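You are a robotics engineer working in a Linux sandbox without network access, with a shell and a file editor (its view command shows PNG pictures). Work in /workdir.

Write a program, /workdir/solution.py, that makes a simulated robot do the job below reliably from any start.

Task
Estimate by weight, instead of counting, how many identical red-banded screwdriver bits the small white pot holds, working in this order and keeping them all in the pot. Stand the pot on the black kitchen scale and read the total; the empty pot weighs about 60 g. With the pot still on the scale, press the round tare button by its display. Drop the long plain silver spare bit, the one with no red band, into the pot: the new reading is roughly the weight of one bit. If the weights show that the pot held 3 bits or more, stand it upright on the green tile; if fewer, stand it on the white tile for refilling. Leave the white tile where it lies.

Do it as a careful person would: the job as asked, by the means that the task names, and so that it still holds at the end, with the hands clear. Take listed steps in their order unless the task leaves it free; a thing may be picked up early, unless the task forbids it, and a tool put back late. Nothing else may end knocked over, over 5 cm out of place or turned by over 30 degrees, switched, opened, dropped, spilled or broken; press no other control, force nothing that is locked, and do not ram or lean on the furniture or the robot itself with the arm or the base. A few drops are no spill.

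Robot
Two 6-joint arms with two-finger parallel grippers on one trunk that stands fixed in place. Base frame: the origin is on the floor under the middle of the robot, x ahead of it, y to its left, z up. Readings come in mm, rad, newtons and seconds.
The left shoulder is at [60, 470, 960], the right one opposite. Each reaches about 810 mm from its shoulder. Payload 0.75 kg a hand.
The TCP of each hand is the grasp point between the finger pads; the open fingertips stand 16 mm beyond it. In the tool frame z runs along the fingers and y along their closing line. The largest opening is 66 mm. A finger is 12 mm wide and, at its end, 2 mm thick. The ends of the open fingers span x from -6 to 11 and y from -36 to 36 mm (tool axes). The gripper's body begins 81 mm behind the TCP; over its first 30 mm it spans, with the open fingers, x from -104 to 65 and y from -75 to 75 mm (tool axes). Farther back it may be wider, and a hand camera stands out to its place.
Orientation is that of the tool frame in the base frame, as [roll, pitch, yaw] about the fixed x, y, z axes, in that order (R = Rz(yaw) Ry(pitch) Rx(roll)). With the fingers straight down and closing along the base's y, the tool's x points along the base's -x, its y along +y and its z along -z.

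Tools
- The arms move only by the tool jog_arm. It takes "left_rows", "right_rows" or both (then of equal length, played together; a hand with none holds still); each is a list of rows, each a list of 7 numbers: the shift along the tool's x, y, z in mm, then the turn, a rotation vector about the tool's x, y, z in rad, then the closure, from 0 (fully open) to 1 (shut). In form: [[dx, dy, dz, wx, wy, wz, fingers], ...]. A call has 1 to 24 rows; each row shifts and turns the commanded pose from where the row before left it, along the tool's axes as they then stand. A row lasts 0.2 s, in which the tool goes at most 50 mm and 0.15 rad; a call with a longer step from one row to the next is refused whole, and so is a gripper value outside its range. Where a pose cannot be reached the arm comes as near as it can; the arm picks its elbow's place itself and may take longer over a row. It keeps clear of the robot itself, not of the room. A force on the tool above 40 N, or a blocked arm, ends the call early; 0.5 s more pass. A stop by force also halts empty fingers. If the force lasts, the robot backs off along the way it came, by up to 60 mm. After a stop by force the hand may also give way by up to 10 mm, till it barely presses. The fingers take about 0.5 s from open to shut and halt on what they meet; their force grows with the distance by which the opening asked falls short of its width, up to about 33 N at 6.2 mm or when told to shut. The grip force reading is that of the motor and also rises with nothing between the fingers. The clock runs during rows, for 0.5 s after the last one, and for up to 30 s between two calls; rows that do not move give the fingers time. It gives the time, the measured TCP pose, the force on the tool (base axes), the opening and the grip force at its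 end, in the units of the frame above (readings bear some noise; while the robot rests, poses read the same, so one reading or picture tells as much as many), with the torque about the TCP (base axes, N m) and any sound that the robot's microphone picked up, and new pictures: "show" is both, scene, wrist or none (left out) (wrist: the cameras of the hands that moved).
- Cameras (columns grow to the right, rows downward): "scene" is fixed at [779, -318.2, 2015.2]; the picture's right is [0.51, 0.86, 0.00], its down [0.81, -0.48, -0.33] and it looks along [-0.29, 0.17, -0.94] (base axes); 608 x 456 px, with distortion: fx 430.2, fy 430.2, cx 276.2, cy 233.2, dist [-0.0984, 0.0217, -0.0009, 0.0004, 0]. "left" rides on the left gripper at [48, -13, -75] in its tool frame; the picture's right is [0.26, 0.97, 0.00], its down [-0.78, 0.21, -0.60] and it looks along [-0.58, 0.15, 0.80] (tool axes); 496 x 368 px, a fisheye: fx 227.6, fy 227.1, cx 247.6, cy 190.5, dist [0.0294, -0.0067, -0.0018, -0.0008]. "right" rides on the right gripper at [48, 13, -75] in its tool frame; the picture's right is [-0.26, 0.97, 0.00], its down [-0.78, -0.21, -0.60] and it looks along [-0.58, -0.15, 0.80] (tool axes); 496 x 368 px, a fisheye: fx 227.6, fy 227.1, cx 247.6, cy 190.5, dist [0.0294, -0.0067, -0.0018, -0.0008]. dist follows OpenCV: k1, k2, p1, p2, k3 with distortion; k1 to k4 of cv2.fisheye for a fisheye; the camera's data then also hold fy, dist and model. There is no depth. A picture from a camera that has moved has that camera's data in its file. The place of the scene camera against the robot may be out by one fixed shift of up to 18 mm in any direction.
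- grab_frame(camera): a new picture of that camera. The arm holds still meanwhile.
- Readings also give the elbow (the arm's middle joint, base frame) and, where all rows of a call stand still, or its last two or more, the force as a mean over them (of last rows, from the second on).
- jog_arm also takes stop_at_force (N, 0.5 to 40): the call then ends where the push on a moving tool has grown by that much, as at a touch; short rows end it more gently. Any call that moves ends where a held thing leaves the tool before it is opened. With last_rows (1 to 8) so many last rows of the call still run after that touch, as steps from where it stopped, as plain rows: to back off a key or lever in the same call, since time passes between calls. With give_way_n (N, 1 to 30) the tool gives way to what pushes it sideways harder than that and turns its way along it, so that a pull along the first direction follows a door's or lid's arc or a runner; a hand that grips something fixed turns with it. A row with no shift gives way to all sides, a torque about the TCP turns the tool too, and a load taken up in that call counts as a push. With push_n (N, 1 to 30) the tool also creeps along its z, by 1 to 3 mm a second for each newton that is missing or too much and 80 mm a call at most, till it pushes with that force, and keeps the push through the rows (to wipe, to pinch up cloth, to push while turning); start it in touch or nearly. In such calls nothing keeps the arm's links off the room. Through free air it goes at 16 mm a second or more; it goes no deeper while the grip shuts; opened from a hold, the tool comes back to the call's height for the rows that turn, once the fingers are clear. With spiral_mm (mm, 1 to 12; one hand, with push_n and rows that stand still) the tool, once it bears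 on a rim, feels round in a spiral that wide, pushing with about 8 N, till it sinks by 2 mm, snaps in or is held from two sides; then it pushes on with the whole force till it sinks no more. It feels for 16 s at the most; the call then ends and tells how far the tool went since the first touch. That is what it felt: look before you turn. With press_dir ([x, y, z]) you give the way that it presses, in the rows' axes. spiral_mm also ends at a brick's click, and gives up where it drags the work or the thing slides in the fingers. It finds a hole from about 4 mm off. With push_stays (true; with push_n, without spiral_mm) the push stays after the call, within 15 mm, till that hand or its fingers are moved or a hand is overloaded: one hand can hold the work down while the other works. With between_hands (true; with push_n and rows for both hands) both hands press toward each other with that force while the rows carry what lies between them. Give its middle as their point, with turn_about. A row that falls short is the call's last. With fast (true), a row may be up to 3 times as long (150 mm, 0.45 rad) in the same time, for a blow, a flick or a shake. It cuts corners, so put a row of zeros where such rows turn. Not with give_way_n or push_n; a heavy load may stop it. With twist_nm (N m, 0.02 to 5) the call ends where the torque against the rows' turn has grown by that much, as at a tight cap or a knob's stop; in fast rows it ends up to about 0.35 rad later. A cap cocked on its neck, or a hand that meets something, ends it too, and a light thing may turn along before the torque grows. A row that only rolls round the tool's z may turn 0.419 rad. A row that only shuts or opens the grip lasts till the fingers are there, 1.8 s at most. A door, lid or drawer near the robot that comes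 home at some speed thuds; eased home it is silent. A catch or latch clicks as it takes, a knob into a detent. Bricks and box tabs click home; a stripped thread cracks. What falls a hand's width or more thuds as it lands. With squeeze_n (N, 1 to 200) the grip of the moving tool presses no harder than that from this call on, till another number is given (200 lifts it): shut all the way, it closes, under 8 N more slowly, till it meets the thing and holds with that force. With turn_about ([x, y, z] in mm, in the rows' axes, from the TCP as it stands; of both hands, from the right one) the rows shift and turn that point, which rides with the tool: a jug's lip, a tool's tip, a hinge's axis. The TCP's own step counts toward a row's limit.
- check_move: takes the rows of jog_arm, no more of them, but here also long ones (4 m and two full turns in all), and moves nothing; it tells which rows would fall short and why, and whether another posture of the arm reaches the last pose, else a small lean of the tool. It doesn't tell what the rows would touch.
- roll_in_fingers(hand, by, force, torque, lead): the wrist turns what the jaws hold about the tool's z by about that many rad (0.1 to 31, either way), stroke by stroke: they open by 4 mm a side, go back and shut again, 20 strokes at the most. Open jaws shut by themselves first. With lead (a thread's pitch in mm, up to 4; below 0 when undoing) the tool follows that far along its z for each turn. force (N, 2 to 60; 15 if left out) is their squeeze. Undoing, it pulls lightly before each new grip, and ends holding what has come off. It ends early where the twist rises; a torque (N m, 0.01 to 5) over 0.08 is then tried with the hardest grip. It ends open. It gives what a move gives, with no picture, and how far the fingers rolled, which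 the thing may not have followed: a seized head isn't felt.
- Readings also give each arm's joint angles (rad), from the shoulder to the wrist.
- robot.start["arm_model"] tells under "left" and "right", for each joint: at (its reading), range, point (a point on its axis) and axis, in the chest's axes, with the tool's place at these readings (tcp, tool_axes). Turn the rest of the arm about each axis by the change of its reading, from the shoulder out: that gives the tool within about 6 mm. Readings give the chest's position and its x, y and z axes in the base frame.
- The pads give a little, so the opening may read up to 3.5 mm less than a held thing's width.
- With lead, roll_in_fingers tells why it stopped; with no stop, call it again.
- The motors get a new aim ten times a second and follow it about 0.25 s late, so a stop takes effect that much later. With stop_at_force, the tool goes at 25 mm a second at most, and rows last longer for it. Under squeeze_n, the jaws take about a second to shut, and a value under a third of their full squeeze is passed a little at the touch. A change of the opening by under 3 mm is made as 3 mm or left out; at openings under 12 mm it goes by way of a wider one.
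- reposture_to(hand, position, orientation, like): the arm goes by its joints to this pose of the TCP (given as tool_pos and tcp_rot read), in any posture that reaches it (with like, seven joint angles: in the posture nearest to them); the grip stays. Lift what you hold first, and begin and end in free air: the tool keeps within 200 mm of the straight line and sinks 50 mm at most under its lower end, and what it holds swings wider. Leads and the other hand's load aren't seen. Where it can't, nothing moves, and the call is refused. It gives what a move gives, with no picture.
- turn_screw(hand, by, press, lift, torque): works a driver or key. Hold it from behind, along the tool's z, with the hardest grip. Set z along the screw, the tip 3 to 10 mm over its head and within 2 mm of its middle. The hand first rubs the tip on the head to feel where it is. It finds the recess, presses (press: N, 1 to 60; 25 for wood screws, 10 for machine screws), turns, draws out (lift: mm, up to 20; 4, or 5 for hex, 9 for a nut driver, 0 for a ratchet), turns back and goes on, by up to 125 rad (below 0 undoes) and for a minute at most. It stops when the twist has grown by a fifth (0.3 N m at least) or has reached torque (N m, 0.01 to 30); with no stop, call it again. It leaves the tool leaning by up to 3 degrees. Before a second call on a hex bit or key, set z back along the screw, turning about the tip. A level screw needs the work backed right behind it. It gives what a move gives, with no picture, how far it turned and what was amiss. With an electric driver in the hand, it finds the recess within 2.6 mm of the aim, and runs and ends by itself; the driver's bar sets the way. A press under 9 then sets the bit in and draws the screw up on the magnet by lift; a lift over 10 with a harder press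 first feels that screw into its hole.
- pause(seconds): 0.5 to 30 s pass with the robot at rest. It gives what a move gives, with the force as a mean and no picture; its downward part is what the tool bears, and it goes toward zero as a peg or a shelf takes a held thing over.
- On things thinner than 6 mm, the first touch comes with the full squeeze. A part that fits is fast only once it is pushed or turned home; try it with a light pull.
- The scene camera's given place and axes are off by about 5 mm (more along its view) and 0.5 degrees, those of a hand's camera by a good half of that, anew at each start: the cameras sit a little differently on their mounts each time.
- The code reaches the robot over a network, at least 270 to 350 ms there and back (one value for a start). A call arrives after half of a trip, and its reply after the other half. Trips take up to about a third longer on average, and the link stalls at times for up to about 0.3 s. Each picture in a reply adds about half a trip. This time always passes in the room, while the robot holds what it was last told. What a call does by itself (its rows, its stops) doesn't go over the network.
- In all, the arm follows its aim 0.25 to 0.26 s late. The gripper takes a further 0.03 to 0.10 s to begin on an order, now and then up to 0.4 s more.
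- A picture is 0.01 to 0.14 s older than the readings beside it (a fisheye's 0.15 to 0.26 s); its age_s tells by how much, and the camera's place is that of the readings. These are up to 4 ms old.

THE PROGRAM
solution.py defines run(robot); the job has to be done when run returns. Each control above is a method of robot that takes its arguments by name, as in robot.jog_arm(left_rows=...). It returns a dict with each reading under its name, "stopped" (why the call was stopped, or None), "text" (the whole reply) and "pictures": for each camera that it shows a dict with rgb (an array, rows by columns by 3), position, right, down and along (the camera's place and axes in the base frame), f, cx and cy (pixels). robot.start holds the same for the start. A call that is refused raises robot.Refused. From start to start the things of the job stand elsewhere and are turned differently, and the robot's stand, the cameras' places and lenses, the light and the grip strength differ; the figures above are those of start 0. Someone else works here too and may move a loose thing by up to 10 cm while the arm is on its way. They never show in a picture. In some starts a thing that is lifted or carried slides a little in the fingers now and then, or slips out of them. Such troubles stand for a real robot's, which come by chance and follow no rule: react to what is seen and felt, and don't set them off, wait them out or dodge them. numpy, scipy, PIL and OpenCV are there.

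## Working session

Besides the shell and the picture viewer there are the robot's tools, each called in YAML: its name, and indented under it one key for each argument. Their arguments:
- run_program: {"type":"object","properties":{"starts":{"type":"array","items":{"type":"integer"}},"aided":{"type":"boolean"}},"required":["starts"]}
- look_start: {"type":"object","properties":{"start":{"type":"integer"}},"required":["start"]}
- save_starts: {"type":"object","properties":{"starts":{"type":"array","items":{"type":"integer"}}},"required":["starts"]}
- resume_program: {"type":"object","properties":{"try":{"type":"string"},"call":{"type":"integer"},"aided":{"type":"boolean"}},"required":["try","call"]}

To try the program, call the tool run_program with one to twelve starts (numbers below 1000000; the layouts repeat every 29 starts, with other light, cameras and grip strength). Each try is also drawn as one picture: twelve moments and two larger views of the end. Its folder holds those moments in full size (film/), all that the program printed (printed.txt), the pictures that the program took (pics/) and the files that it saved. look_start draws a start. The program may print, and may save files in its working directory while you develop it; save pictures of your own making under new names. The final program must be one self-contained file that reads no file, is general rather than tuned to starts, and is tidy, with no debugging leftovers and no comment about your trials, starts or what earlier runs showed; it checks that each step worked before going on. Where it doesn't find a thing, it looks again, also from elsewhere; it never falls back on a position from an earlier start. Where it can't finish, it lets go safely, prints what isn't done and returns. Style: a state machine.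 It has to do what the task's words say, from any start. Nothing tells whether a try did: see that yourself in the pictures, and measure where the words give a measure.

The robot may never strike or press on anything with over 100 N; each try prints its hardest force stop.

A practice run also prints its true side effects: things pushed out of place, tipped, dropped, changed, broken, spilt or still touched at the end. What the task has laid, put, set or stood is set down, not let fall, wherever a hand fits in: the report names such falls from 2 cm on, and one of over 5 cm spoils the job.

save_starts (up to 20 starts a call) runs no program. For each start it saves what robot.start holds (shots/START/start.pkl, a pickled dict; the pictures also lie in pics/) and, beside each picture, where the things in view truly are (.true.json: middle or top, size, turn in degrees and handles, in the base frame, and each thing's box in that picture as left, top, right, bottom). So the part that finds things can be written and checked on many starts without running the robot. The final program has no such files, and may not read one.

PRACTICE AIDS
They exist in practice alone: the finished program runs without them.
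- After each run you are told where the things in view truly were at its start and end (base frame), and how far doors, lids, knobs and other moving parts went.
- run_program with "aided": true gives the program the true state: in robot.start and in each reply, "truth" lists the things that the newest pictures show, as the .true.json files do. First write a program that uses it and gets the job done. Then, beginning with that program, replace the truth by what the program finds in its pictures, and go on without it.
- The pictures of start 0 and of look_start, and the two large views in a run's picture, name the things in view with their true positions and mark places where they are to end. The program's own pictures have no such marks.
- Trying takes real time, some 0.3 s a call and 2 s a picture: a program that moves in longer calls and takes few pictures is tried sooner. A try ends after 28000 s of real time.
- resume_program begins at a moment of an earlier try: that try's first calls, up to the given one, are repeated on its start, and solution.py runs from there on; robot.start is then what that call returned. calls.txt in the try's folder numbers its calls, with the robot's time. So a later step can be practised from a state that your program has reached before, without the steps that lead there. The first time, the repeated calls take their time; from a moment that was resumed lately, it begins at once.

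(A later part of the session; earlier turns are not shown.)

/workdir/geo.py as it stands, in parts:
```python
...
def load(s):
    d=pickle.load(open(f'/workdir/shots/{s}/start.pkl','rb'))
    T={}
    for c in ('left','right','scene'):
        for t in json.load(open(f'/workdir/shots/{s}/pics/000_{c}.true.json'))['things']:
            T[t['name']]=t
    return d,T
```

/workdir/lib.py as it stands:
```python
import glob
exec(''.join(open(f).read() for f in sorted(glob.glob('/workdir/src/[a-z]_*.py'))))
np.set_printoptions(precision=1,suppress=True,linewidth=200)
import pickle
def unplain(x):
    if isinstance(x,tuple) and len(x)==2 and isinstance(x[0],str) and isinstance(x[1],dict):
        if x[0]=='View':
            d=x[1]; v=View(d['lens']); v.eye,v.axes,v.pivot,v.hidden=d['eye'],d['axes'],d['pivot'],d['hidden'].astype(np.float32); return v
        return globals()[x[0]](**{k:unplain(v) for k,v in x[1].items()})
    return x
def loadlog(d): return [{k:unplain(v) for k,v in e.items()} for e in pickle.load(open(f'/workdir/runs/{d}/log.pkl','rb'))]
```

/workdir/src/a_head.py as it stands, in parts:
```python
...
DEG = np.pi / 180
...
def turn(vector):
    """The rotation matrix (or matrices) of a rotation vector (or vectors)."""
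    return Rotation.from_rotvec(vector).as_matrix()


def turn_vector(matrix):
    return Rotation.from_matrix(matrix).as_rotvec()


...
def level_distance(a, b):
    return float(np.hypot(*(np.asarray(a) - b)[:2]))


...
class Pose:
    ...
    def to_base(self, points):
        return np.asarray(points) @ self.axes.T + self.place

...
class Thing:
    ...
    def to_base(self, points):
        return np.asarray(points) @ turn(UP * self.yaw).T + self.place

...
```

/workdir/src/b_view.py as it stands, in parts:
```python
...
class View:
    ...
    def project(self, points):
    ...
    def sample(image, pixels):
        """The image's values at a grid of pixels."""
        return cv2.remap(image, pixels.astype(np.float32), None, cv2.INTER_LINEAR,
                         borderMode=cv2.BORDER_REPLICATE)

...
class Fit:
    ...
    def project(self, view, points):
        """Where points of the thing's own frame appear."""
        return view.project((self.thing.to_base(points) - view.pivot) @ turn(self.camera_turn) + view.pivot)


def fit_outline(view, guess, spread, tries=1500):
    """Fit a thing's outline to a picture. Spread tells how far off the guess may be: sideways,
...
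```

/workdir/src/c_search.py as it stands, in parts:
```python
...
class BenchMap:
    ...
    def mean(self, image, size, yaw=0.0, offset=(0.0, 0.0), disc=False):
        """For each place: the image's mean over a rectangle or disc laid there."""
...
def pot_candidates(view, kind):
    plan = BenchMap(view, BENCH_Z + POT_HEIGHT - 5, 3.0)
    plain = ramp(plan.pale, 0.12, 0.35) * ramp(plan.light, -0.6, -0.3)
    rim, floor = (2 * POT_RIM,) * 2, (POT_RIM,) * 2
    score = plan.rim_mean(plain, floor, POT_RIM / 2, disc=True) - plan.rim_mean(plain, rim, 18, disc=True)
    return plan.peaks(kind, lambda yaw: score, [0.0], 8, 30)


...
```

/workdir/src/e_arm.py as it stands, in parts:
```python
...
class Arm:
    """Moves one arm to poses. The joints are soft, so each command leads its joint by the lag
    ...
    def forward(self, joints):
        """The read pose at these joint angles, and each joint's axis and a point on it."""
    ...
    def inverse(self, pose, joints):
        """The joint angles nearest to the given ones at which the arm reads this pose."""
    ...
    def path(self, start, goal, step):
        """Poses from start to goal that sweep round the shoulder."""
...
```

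View /tmp/a.png

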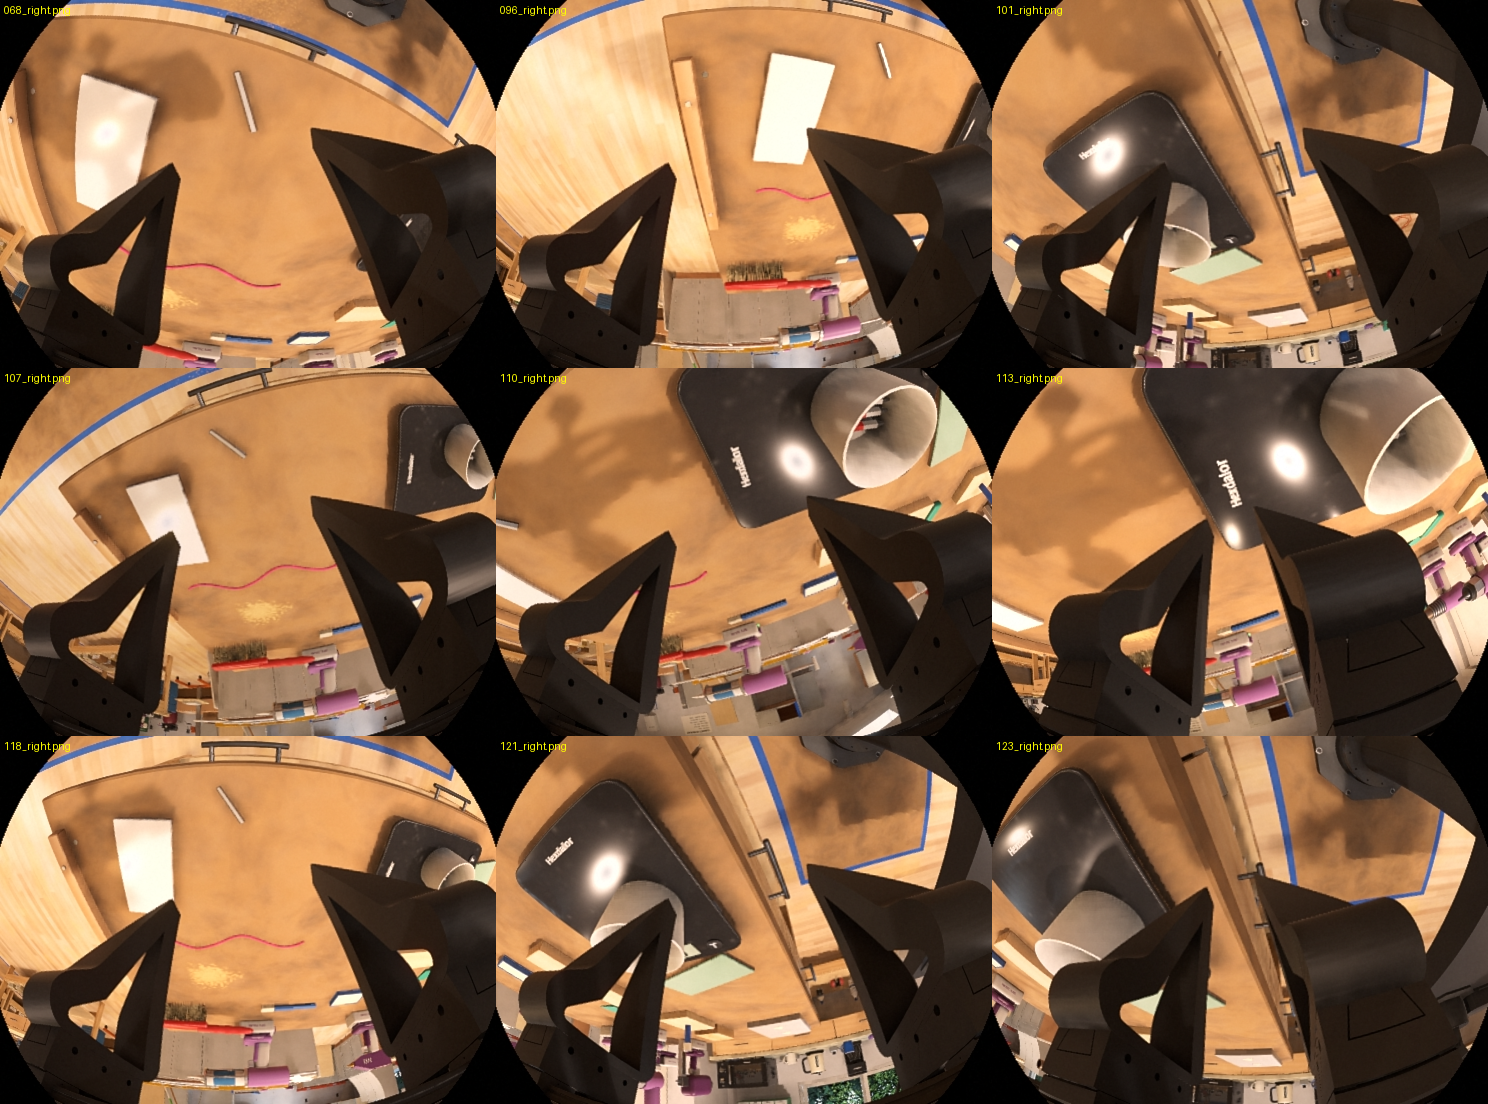

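```bash
cd /workdir && cat > an6.py <<'EOF'
from lib import *
from geo import load
import sys
class R:
    def __init__(s,S): s.start=S
for d in sys.argv[1:]:
    S=load(int(d.split('start')[1]))[0]; arms={n:Arm(R(S),n) for n in('left','right')}
    print(d, arms['left'].joint_axes[5]@arms['left'].zero_pose.axes, arms['right'].joint_axes[5]@arms['right'].zero_pose.axes)
    for e in loadlog(d):
        if e['kind']=='bit' or e['tag'] in('search','bring_pot'): continue
        v=e['view']; f=e['fit']; L=v.lens
        if e['kind']!='scale' or f.in_sight<.5 or f.support<.8: continue
        given=Rotation.from_matrix([L[k] for k in('right','down','along')]).as_matrix()
        best=None
        for n,a in arms.items():
            P=S['pictures'][n]; g0=Rotation.from_matrix([P[k] for k in('right','down','along')]).as_matrix()
            r0=Rotation.from_euler('xyz',S[n+'_tcp_rot']).as_matrix()
            cam=g0@r0; tool=given.T@cam; off=(np.array(P['position'])-S[n+'_tool_pos'])@r0
            pos=np.array(L['position'])-tool@off
            err=np.linalg.norm(pos-v.pivot)
            if best is None or err<best[0]: best=(err,n,tool,pos)
        _,n,tool,pos=best; a=arms[n]
        q=a.joints
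        for p in a.path(a.read,Pose(pos,tool),30): q=a.inverse(p,q)
        total=turn(f.camera_turn)@v.axes.T@given   # base-frame turn from given to true
        w=turn_vector(total); wt=w@tool
        roll=turn(a.joint_axes[5]@a.zero_pose.axes*q[5])
        print(n[0],e['tag'][:8].ljust(8),'q',np.round(q,2).tolist(),'tool',wt/DEG,'preroll',roll@wt/DEG,'pos err',f.thing.place-e['true'].place)
EOF
python an6.py 007_start0 007_start1 007_start2 007_start4
```

```text
007_start0 [-0.  0. -1.] [ 0. -0.  1.]
r take_ove q [0.83, 0.77, 0.91, -0.01, 0.56, 0.0] tool [ 0.2 -0.8  7.2] preroll [ 0.2 -0.8  7.2] pos err [-5.9  2.6 -0.9]
r carry_po q [0.77, 0.44, 1.33, 0.1, 0.76, -0.45] tool [-1.9 -2.1  7.1] preroll [-2.6 -1.   7.1] pos err [-2.6 -1.8 -2.9]
l take_ove q [0.53, 0.56, 0.96, -0.0, 1.18, -0.0] tool [-2.5 -2.1  3.3] preroll [-2.5 -2.1  3.3] pos err [ 3.2  6.7 -4.8]
l carry_po q [0.61, 0.44, 1.29, 0.18, 0.84, -0.32] tool [-2.6 -1.5  3.6] preroll [-2.  -2.2  3.6] pos err [ 3.8  8.  -3.8]
l read_sca q [0.39, 0.73, 0.89, 0.05, 1.24, 0.02] tool [-2.4 -1.9  3.1] preroll [-2.4 -1.9  3.1] pos err [ 2.4  4.9 -2.8]
l read_sca q [0.44, 0.72, 0.85, -0.08, 1.28, 0.47] tool [-1.7 -2.7  2.9] preroll [-2.7 -1.6  2.9] pos err [ 2.3  6.5 -5.5]
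l press_bu q [0.43, 0.64, 0.99, 0.05, 1.38, 0.03] tool [-2.5 -1.8  2.7] preroll [-2.6 -1.7  2.7] pos err [ 0.9  4.7 -2. ]
l read_sca q [0.4, 0.72, 0.88, 0.05, 1.25, 0.03] tool [-2.5 -2.   3.3] preroll [-2.6 -2.   3.3] pos err [ 2.1  5.  -3. ]
l read_sca q [0.45, 0.72, 0.86, -0.08, 1.28, 0.48] tool [-1.8 -2.7  3.1] preroll [-2.8 -1.5  3.1] pos err [ 1.8  6.5 -5.6]
l press_bu q [0.44, 0.62, 0.99, 0.05, 1.38, 0.03] tool [-2.4 -2.   3.6] preroll [-2.5 -1.9  3.6] pos err [-0.2  3.6 -1.8]
l read_sca q [0.4, 0.71, 0.89, 0.05, 1.24, 0.02] tool [-2.5 -1.9  3.4] preroll [-2.6 -1.9  3.4] pos err [ 1.7  5.  -3.2]
l read_sca q [0.45, 0.73, 0.84, -0.08, 1.29, 0.48] tool [-1.6 -2.7  3.2] preroll [-2.7 -1.7  3.2] pos err [ 2.   6.4 -5.5]
l press_bu q [0.43, 0.62, 1.0, 0.05, 1.38, 0.03] tool [-2.4 -1.9  3.6] preroll [-2.5 -1.9  3.6] pos err [-0.4  3.6 -1.8]
l read_sca q [0.39, 0.71, 0.89, 0.06, 1.24, 0.02] tool [-2.5 -2.   3.4] preroll [-2.5 -2.   3.4] pos err [ 1.8  5.  -2.8]
l read_sca q [0.45, 0.73, 0.85, -0.08, 1.28, 0.48] tool [-1.7 -2.6  3.2] preroll [-2.7 -1.5  3.2] pos err [ 1.9  6.6 -5.6]
l press_bu q [0.45, 0.61, 1.01, 0.05, 1.37, 0.03] tool [-2.4 -1.9  3.6] preroll [-2.5 -1.9  3.6] pos err [-0.   3.5 -1.9]
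l read_sca q [0.4, 0.73, 0.88, 0.05, 1.25, 0.03] tool [-2.5 -2.   3.4] preroll [-2.5 -1.9  3.4] pos err [ 2.   4.9 -2.8]
l read_sca q [0.45, 0.73, 0.83, -0.08, 1.3, 0.48] tool [-1.6 -2.6  3.2] preroll [-2.7 -1.6  3.2] pos err [ 1.7  6.2 -5.6]
007_start1 [-0. -0. -1.] [0. 0. 1.]
r take_ove q [0.66, 0.63, 0.92, -0.0, 1.0, 0.0] tool [-1.2 -0.4 -2. ] preroll [-1.2 -0.4 -2. ] pos err [ 0.7  2.9 -3.1]
r carry_po q [0.73, 0.6, 1.0, 0.02, 0.96, -0.2] tool [-1.2 -0.7 -1.9] preroll [-1.3 -0.4 -1.9] pos err [ 0.3  3.  -3.6]
l take_ove q [0.72, 0.66, 0.94, -0.0, 0.84, -0.0] tool [ 0.1  1.5 -1.1] preroll [ 0.1  1.5 -1.1] pos err [-0.8 -2.1  0.8]
l read_sca q [0.64, 0.73, 1.0, -0.01, 0.74, -0.01] tool [-0.1  0.9 -0.9] preroll [-0.1  0.9 -0.9] pos err [-0.  -1.2  2. ]
l read_sca q [0.75, 0.78, 0.89, -0.38, 0.91, 0.62] tool [-0.6  0.6 -0.7] preroll [-0.2  0.8 -0.7] pos err [-2.  -3.1  0.6]
l read_sca q [0.53, 0.77, 0.9, 0.38, 0.9, -0.66] tool [ 0.5  0.6 -1. ] preroll [-0.   0.8 -1. ] pos err [ 3.1 -0.8  2. ]
l press_bu q [0.7, 0.61, 1.14, -0.0, 0.83, -0.02] tool [-0.1  1.  -0.8] preroll [-0.1  1.  -0.8] pos err [-0.4 -1.6  1.5]
l read_sca q [0.65, 0.74, 0.96, -0.01, 0.77, -0.01] tool [-0.1  0.9 -0.9] preroll [-0.1  0.9 -0.9] pos err [ 0.2 -1.4  2.2]
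l read_sca q [0.76, 0.79, 0.85, -0.37, 0.93, 0.61] tool [-0.6  0.6 -0.8] preroll [-0.2  0.8 -0.8] pos err [-1.8 -3.   0.6]
007_start2 [-0.  0. -1.] [0. 0. 1.]
r take_ove q [0.55, 0.61, 0.86, -0.0, 1.23, -0.0] tool [-0.3 -1.   0.3] preroll [-0.3 -1.   0.3] pos err [-0.7 -0.5 -3.8]
r carry_po q [0.6, 0.79, 0.47, -0.05, 1.56, -0.2] tool [-0.3 -1.   0.2] preroll [-0.5 -0.9  0.2] pos err [-1.5 -0.6 -4. ]
r read_sca q [0.65, 0.76, 0.85, -0.01, 0.95, -0.0] tool [-0.2 -1.2  0.4] preroll [-0.2 -1.2  0.4] pos err [ 0.8 -0.5 -4. ]
r read_sca q [0.56, 0.88, 0.66, 0.28, 1.1, -0.55] tool [ 0.2 -1.6  0.1] preroll [-0.6 -1.4  0.1] pos err [-0.2 -0.3 -3.2]
r press_bu q [0.69, 0.63, 1.1, -0.0, 0.89, -0.01] tool [-0.2 -1.   0.4] preroll [-0.2 -0.9  0.4] pos err [ 0.8 -0.8 -4. ]
r read_sca q [0.65, 0.78, 0.82, -0.0, 0.97, -0.0] tool [-0.2 -1.1  0.3] preroll [-0.2 -1.1  0.3] pos err [ 0.8 -0.3 -4.3]
r read_sca q [0.54, 0.76, 0.86, 0.34, 0.98, -0.61] tool [ 0.2 -1.5  0.1] preroll [-0.7 -1.4  0.1] pos err [-0.4  0.3 -3.2]
l take_ove q [0.81, 0.75, 0.94, 0.0, 0.55, -0.0] tool [-0.3 -0.4 -4.4] preroll [-0.3 -0.4 -4.4] pos err [ 1.1  0.1 -0.5]
007_start4 [-0.  0. -1.] [0. 0. 1.]
r take_ove q [0.64, 0.62, 0.9, -0.0, 1.08, -0.0] tool [-0.5  0.5  0.5] preroll [-0.5  0.5  0.5] pos err [-1.8  2.2 -1.7]
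r carry_po q [0.7, 0.51, 1.12, 0.04, 0.9, -0.28] tool [-0.4  0.2  0.5] preroll [-0.3  0.3  0.5] pos err [-0.3  2.7 -1.3]
l take_ove q [0.75, 0.68, 0.96, 0.0, 0.76, -0.0] tool [-0.1 -3.3 -0.6] preroll [-0.1 -3.3 -0.6] pos err [ 5.8  3.6 -7.1]
l read_sca q [0.66, 0.81, 0.85, 0.0, 0.85, -0.02] tool [-0.2 -3.2 -0.5] preroll [-0.1 -3.2 -0.5] pos err [ 5.4  2.9 -7.3]
l read_sca q [0.78, 0.87, 0.71, -0.34, 1.01, 0.58] tool [ 1.  -2.5 -1.3] preroll [-0.5 -2.6 -1.3] pos err [ 8.1  6.2 -5. ]
l read_sca q [0.56, 0.86, 0.71, 0.33, 1.01, -0.6] tool [-1.3 -3.2 -0. ] preroll [ 0.8 -3.3 -0. ] pos err [ 1.4 -0.4 -5.7]
l press_bu q [0.71, 0.68, 1.04, 0.0, 0.89, -0.02] tool [-0.1 -3.1 -0.6] preroll [-0.1 -3.1 -0.6] pos err [ 5.2  3.5 -6.2]
l read_sca q [0.66, 0.84, 0.82, 0.0, 0.85, -0.02] tool [-0.2 -3.2 -0.6] preroll [-0.1 -3.2 -0.6] pos err [ 5.3  2.7 -7.2]
l read_sca q [0.77, 0.84, 0.81, -0.4, 0.91, 0.64] tool [ 1.  -2.4 -1.3] preroll [-0.6 -2.6 -1.3] pos err [ 9.3  6.4 -5.2]
l read_sca q [0.54, 0.83, 0.83, 0.4, 0.91, -0.68] tool [-1.4 -3.   0.1] preroll [ 0.8 -3.2  0.1] pos err [ 0.4 -0.9 -6.1]
```

```bash
cd /workdir && cat > an7.py <<'EOF'
from lib import *
from geo import load
import sys
class R:
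    def __init__(s,S): s.start=S
D=[]
for d in ['007_start0','007_start1','007_start2','007_start4']:
    S=load(int(d.split('start')[1]))[0]; arms={n:Arm(R(S),n) for n in('left','right')}
    for e in loadlog(d):
        if e['tag'] in('search','bring_pot') or e['true'] is None: continue
        v=e['view']; f=e['fit']; L=v.lens
        if f.in_sight<.5 or f.support<(.8 if e['kind']!='bit' else .45): continue
        if np.linalg.norm(f.thing.place-e['true'].place)>20: continue
        given=Rotation.from_matrix([L[k] for k in('right','down','along')]).as_matrix()
        best=None
        for n,a in arms.items():
            P=S['pictures'][n]; g0=Rotation.from_matrix([P[k] for k in('right','down','along')]).as_matrix()
            r0=Rotation.from_euler('xyz',S[n+'_tcp_rot']).as_matrix()
            cam=g0@r0; tool=given.T@cam; off=(np.array(P['position'])-S[n+'_tool_pos'])@r0
            pos=np.array(L['position'])-tool@off
            err=np.linalg.norm(pos-v.pivot)
            if best is None or err<best[0]: best=(err,n,tool,pos)
        _,n,tool,pos=best; a=arms[n]
        q=a.joints
        for p in a.path(a.read,Pose(pos,tool),30): q=a.inverse(p,q)
        total=turn(f.camera_turn)@v.axes.T@given
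        D.append((d,n,a,e['tag'],e['kind'],q,turn_vector(total),e['true'].place-f.thing.place,pos,f.thing.place))
for sig in ([.3,.3,.3,2,2,2],[.6,.6,.6,2,2,2],[.01,.01,.01,2,2,2],[.3,.3,.3,1,2,3]):
  sig=np.array(sig)*DEG; off={}; E=[];E0=[]
  for d,n,a,tag,kind,q,w,dp,pos,tp in D:
    pose,ax,pts=a.forward(q); Jp=np.cross(ax,pose.place-pts)
    if (d,n) not in off:
        off[d,n]=sig*np.linalg.pinv(ax.T*sig)@w if 0 else sig*(np.linalg.pinv(ax.T*sig)@w)
    o=off[d,n]; rw=w-o@ax
    rp=dp-o@Jp
    if kind=='bit': rp=rp-np.cross(rw,tp-pos)
    if sig[0]==.3*DEG and sig[3]==2*DEG: print(d[-1],n[0],tag[:8].ljust(8),kind[:5].ljust(5),'roll %.1f'%q[5],'rot res',rw/DEG,'pos was',dp,'now',rp)
    if kind!='bit': E.append(np.r_[rw/DEG,rp]);E0.append(dp)
  print(sig/DEG,np.sqrt(np.mean(np.square(E),0)),np.sqrt(np.mean(np.square(E0),0)))
EOF
python an7.py | awk 'NR%2==1 || /^\[/ || /bit/'
```

```text
0 r take_ove scale roll 0.0 rot res [ 0.  0. -0.] pos was [ 5.9 -2.6  0.9] now [ 2.3 -1.7 -1.7]
0 r carry_po pot   roll -0.5 rot res [0.9 2.9 2. ] pos was [ 5.7 -6.1  4.7] now [ 1.9 -5.7  2.7]
0 l take_ove scale roll -0.0 rot res [-0.  0.  0.] pos was [-3.2 -6.7  4.8] now [-13.  -10.9   1.1]
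0 l grip_pot pot   roll -0.3 rot res [0.4 1.2 0.7] pos was [ -6.6 -10.5   3.3] now [-15.5 -11.6  -0.4]
0 l carry_po pot   roll -0.3 rot res [0.5 1.3 0.6] pos was [ -2.9 -10.2   3.5] now [-11.8 -13.2   0.4]
0 l read_sca scale roll 0.0 rot res [-0.1  0.2 -0. ] pos was [-2.4 -4.9  2.8] now [-12.1 -10.5   0.6]
0 l press_bu scale roll 0.0 rot res [0.  0.4 0.1] pos was [-0.9 -4.7  2. ] now [-11.1 -10.1   0.8]
0 l read_sca scale roll 0.5 rot res [0.4 0.4 0.1] pos was [-1.8 -6.5  5.6] now [-11.6 -11.4   2.1]
0 r grip_bit bit   roll -1.4 rot res [0.4 0.9 0. ] pos was [-5.8  7.9 -0.6] now [-7.8  7.7 -0.6]
0 l press_bu scale roll 0.0 rot res [ 0.   0.1 -0.9] pos was [ 0.2 -3.6  1.8] now [-10.   -9.    0.5]
0 l read_sca scale roll 0.5 rot res [ 0.3  0.3 -0.1] pos was [-2.  -6.4  5.5] now [-11.9 -11.3   2. ]
0 r grip_bit bit   roll -1.4 rot res [0.4 0.9 0. ] pos was [-7.1  7.7 -0.7] now [-9.   7.5 -0.8]
0 l press_bu scale roll 0.0 rot res [-0.   0.2 -0.9] pos was [ 0.4 -3.6  1.8] now [-9.7 -9.   0.6]
0 l read_sca scale roll 0.5 rot res [ 0.4  0.5 -0.1] pos was [-1.9 -6.6  5.6] now [-11.9 -11.4   2.3]
0 l read_sca scale roll 0.0 rot res [ 0.1  0.1 -0.3] pos was [-2.  -4.9  2.8] now [-11.6 -10.4   0.6]
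1 r take_ove scale roll 0.0 rot res [ 0. -0.  0.] pos was [-0.7 -2.9  3.1] now [ 1.5 -7.5  2.2]
1 r grip_pot pot   roll -0.3 rot res [-0.   1.3  0.7] pos was [ 1.3 -2.2  1.3] now [ 1.6 -5.5  0.2]
1 r carry_po pot   roll -0.2 rot res [-0.6  1.3  0.2] pos was [ 2.6 -0.6  2.2] now [ 5.  -5.   1.3]
1 l take_ove scale roll -0.0 rot res [ 0. -0. -0.] pos was [ 0.8  2.1 -0.8] now [ 3.8 -0.3  2.9]
1 l read_sca scale roll 0.6 rot res [-0.1 -0.7 -0.4] pos was [ 2.   3.1 -0.6] now [ 4.5 -0.5  2.6]
1 l press_bu scale roll -0.0 rot res [-0.1 -0.6 -0.1] pos was [ 0.4  1.6 -1.5] now [ 3.9 -1.   1.7]
1 l read_sca scale roll 0.6 rot res [-0.1 -0.7 -0.3] pos was [ 1.8  3.  -0.6] now [ 4.3 -0.6  2.7]
1 r grip_bit bit   roll -0.3 rot res [-0.2  0.3 -0.6] pos was [-0.3 -1.4 -0.9] now [ 0.2 -6.8 -0.9]
1 r grip_bit bit   roll -0.3 rot res [-0.2  0.3 -0.7] pos was [-1.7  1.3 -1.2] now [-1.1 -4.1 -1.2]
2 r grip_pot pot   roll -0.2 rot res [-0.2  1.   0.1] pos was [2.9 1.  1.6] now [ 0.1 -0.7 -0.1]
2 r grip_pot pot   roll -0.2 rot res [-0.1  0.9  0.1] pos was [0.4 0.5 1.4] now [-2.5 -1.2 -0.5]
2 r carry_po scale roll -0.2 rot res [0.1 0.2 0. ] pos was [1.5 0.6 4. ] now [-0.7 -2.   2.6]
2 r read_sca scale roll -0.5 rot res [ 0.4 -0.3  0.2] pos was [0.2 0.3 3.2] now [-2.2 -1.7  0.9]
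2 r read_sca scale roll -0.0 rot res [ 0.  -0.1  0. ] pos was [-0.8  0.3  4.3] now [-2.7 -2.1  2. ]
2 r grip_bit bit   roll 1.2 rot res [-1.2  0.2 -0. ] pos was [-1.6  2.7 -0.9] now [-4.6  3.3 -1.1]
2 r grip_bit bit   roll 1.2 rot res [-1.2  0.2 -0. ] pos was [-1.7  2.9 -0.9] now [-4.6  3.5 -0.9]
2 l take_ove scale roll -0.0 rot res [-0. -0.  0.] pos was [-1.1 -0.1  0.5] now [-4.  -1.5 -0.8]
4 r grip_pot pot   roll -0.3 rot res [-0.4  1.   0.1] pos was [ 2.6 -0.5 -0.1] now [ 4.2 -1.3  0.9]
4 r grip_pot pot   roll -0.3 rot res [-0.3  0.8  0.1] pos was [ 0.5 -0.7 -0.5] now [ 2.1 -1.4  0.5]
4 r carry_po scale roll -0.3 rot res [ 0.  -0.2 -0. ] pos was [ 0.3 -2.7  1.3] now [ 2.2 -3.   2.3]
4 l read_sca scale roll -0.0 rot res [ 0.2  0.  -0. ] pos was [-5.4 -2.9  7.3] now [-12.8   2.3  -0.5]
4 l read_sca scale roll -0.6 rot res [-0.5 -0.1 -0.9] pos was [-1.4  0.4  5.7] now [-10.7   3.4  -1. ]
4 l read_sca scale roll -0.0 rot res [ 0.1  0.  -0. ] pos was [-5.3 -2.7  7.2] now [-12.7   2.5  -0.7]
4 l read_sca scale roll -0.7 rot res [-0.4 -0.2 -1. ] pos was [-0.4  0.9  6.1] now [-10.1   3.   -0.6]
4 r grip_bit bit   roll 0.6 rot res [ 0.2 -0.3 -0.2] pos was [ 0.9  0.7 -1. ] now [ 2.4 -1.  -0.8]
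4 r grip_bit bit   roll 0.6 rot res [ 0.2 -0.3 -0.2] pos was [ 0.8  1.  -1.4] now [ 2.3 -0.8 -1.2]
[0.3 0.3 0.3 2.  2.  2. ] [0.4 0.8 0.5 8.5 6.5 1.5] [3.2 4.3 3.6]
[0.6 0.6 0.6 2.  2.  2. ] [0.4 0.8 0.5 8.3 6.5 2.1] [3.2 4.3 3.6]
[0. 0. 0. 2. 2. 2.] [0.4 0.8 0.5 8.6 6.6 1.6] [3.2 4.3 3.6]
[0.3 0.3 0.3 1.  2.  3. ] [0.4 0.8 0.5 8.7 7.  1.5] [3.2 4.3 3.6]
```

```bash
cd /workdir && cat > t_pot.py <<'EOF'
from lib import *
from PIL import Image,ImageDraw
import sys
ims=[]
for d in sys.argv[1:]:
  L=[e for e in loadlog(d) if e['kind']=='pot' and e['tag']=='search' and e['view'].lens['model']!='fisheye']
  for e in L[:2]:
    v=e['view']; t=e['true']
    a,b=np.meshgrid(np.arange(-130,130,1.),np.arange(-130,130,1.))
    im=Image.fromarray(v.sample(v.rgb,v.project(t.to_base(np.stack([b,a,0*a+45],-1)))).astype(np.uint8))
    f=fit_outline(v,t,(5,2,0,0),400)
    C=pot_candidates(v,'pot')
    print(d,'true sup %.2f'%f.support,f.thing.place-t.place,[(round(float(s),2),int(level_distance(c.place,t.place)),round(float(fit_outline(v,c,(5,2,0,0),400).support),2)) for s,c in C])
    ims.append(np.array(im))
while len(ims)%4: ims.append(ims[0]*0)
Image.fromarray(np.vstack([np.hstack(ims[i:i+4]) for i in range(0,len(ims),4)])).save('/tmp/a.png')
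EOF
python t_pot.py 007_start0 007_start1 007_start2 007_start4
```

```text
007_start0 true sup 0.83 [-7.  -5.8  0.1] [(0.8, 10, 0.88), (0.61, 481, 0.3), (0.61, 411, 0.21), (0.61, 306, 0.5), (0.61, 322, 0.5), (0.53, 660, 0.19), (0.53, 661, 0.23), (0.42, 120, 0.28)]
007_start0 true sup 0.29 [3.  5.3 0.2] [(0.61, 260, 0.2), (0.61, 475, 0.49), (0.61, 332, 0.28), (0.6, 458, 0.5), (0.43, 43, 0.41), (0.41, 502, 0.15), (0.41, 506, 0.16), (0.4, 464, 0.32)]
007_start1 true sup 0.64 [ 2.7 -6.7  0. ] [(0.74, 9, 0.65), (0.61, 383, 0.27), (0.61, 236, 0.42), (0.6, 357, 0.33), (0.6, 219, 0.44), (0.52, 263, 0.36), (0.47, 590, 0.13), (0.42, 650, 0.28)]
007_start1 true sup 0.74 [2.9 5.  0.4] [(0.61, 434, 0.42), (0.61, 157, 0.36), (0.6, 195, 0.26), (0.6, 419, 0.41), (0.52, 67, 0.33), (0.48, 413, 0.13), (0.45, 8, 0.69), (0.44, 468, 0.29)]
007_start2 true sup 0.93 [-1.  -4.4  0.4] [(0.63, 3, 0.91), (0.61, 540, 0.28), (0.61, 616, 0.25), (0.61, 120, 0.21), (0.6, 157, 0.28), (0.42, 791, 0.28), (0.42, 714, 0.16), (0.41, 720, 0.24)]
007_start2 true sup 0.77 [-0.8 -1.8  0.3] [(0.72, 6, 0.63), (0.61, 434, 0.25), (0.6, 360, 0.29), (0.6, 312, 0.28), (0.59, 305, 0.19), (0.42, 600, 0.26), (0.42, 527, 0.18), (0.41, 528, 0.25)]
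007_start4 true sup 0.75 [-3.4 -6.2 -0.1] [(0.84, 9, 0.78), (0.6, 295, 0.48), (0.6, 317, 0.48), (0.6, 431, 0.3), (0.6, 444, 0.24), (0.42, 169, 0.25), (0.41, 779, 0.35), (0.41, 304, 0.33)]
007_start4 true sup 0.71 [-1.5  5.4  0.6] [(0.6, 223, 0.3), (0.6, 215, 0.24), (0.6, 526, 0.47), (0.6, 533, 0.46), (0.43, 93, 0.33), (0.41, 371, 0.21), (0.41, 105, 0.28), (0.41, 375, 0.24)]
```

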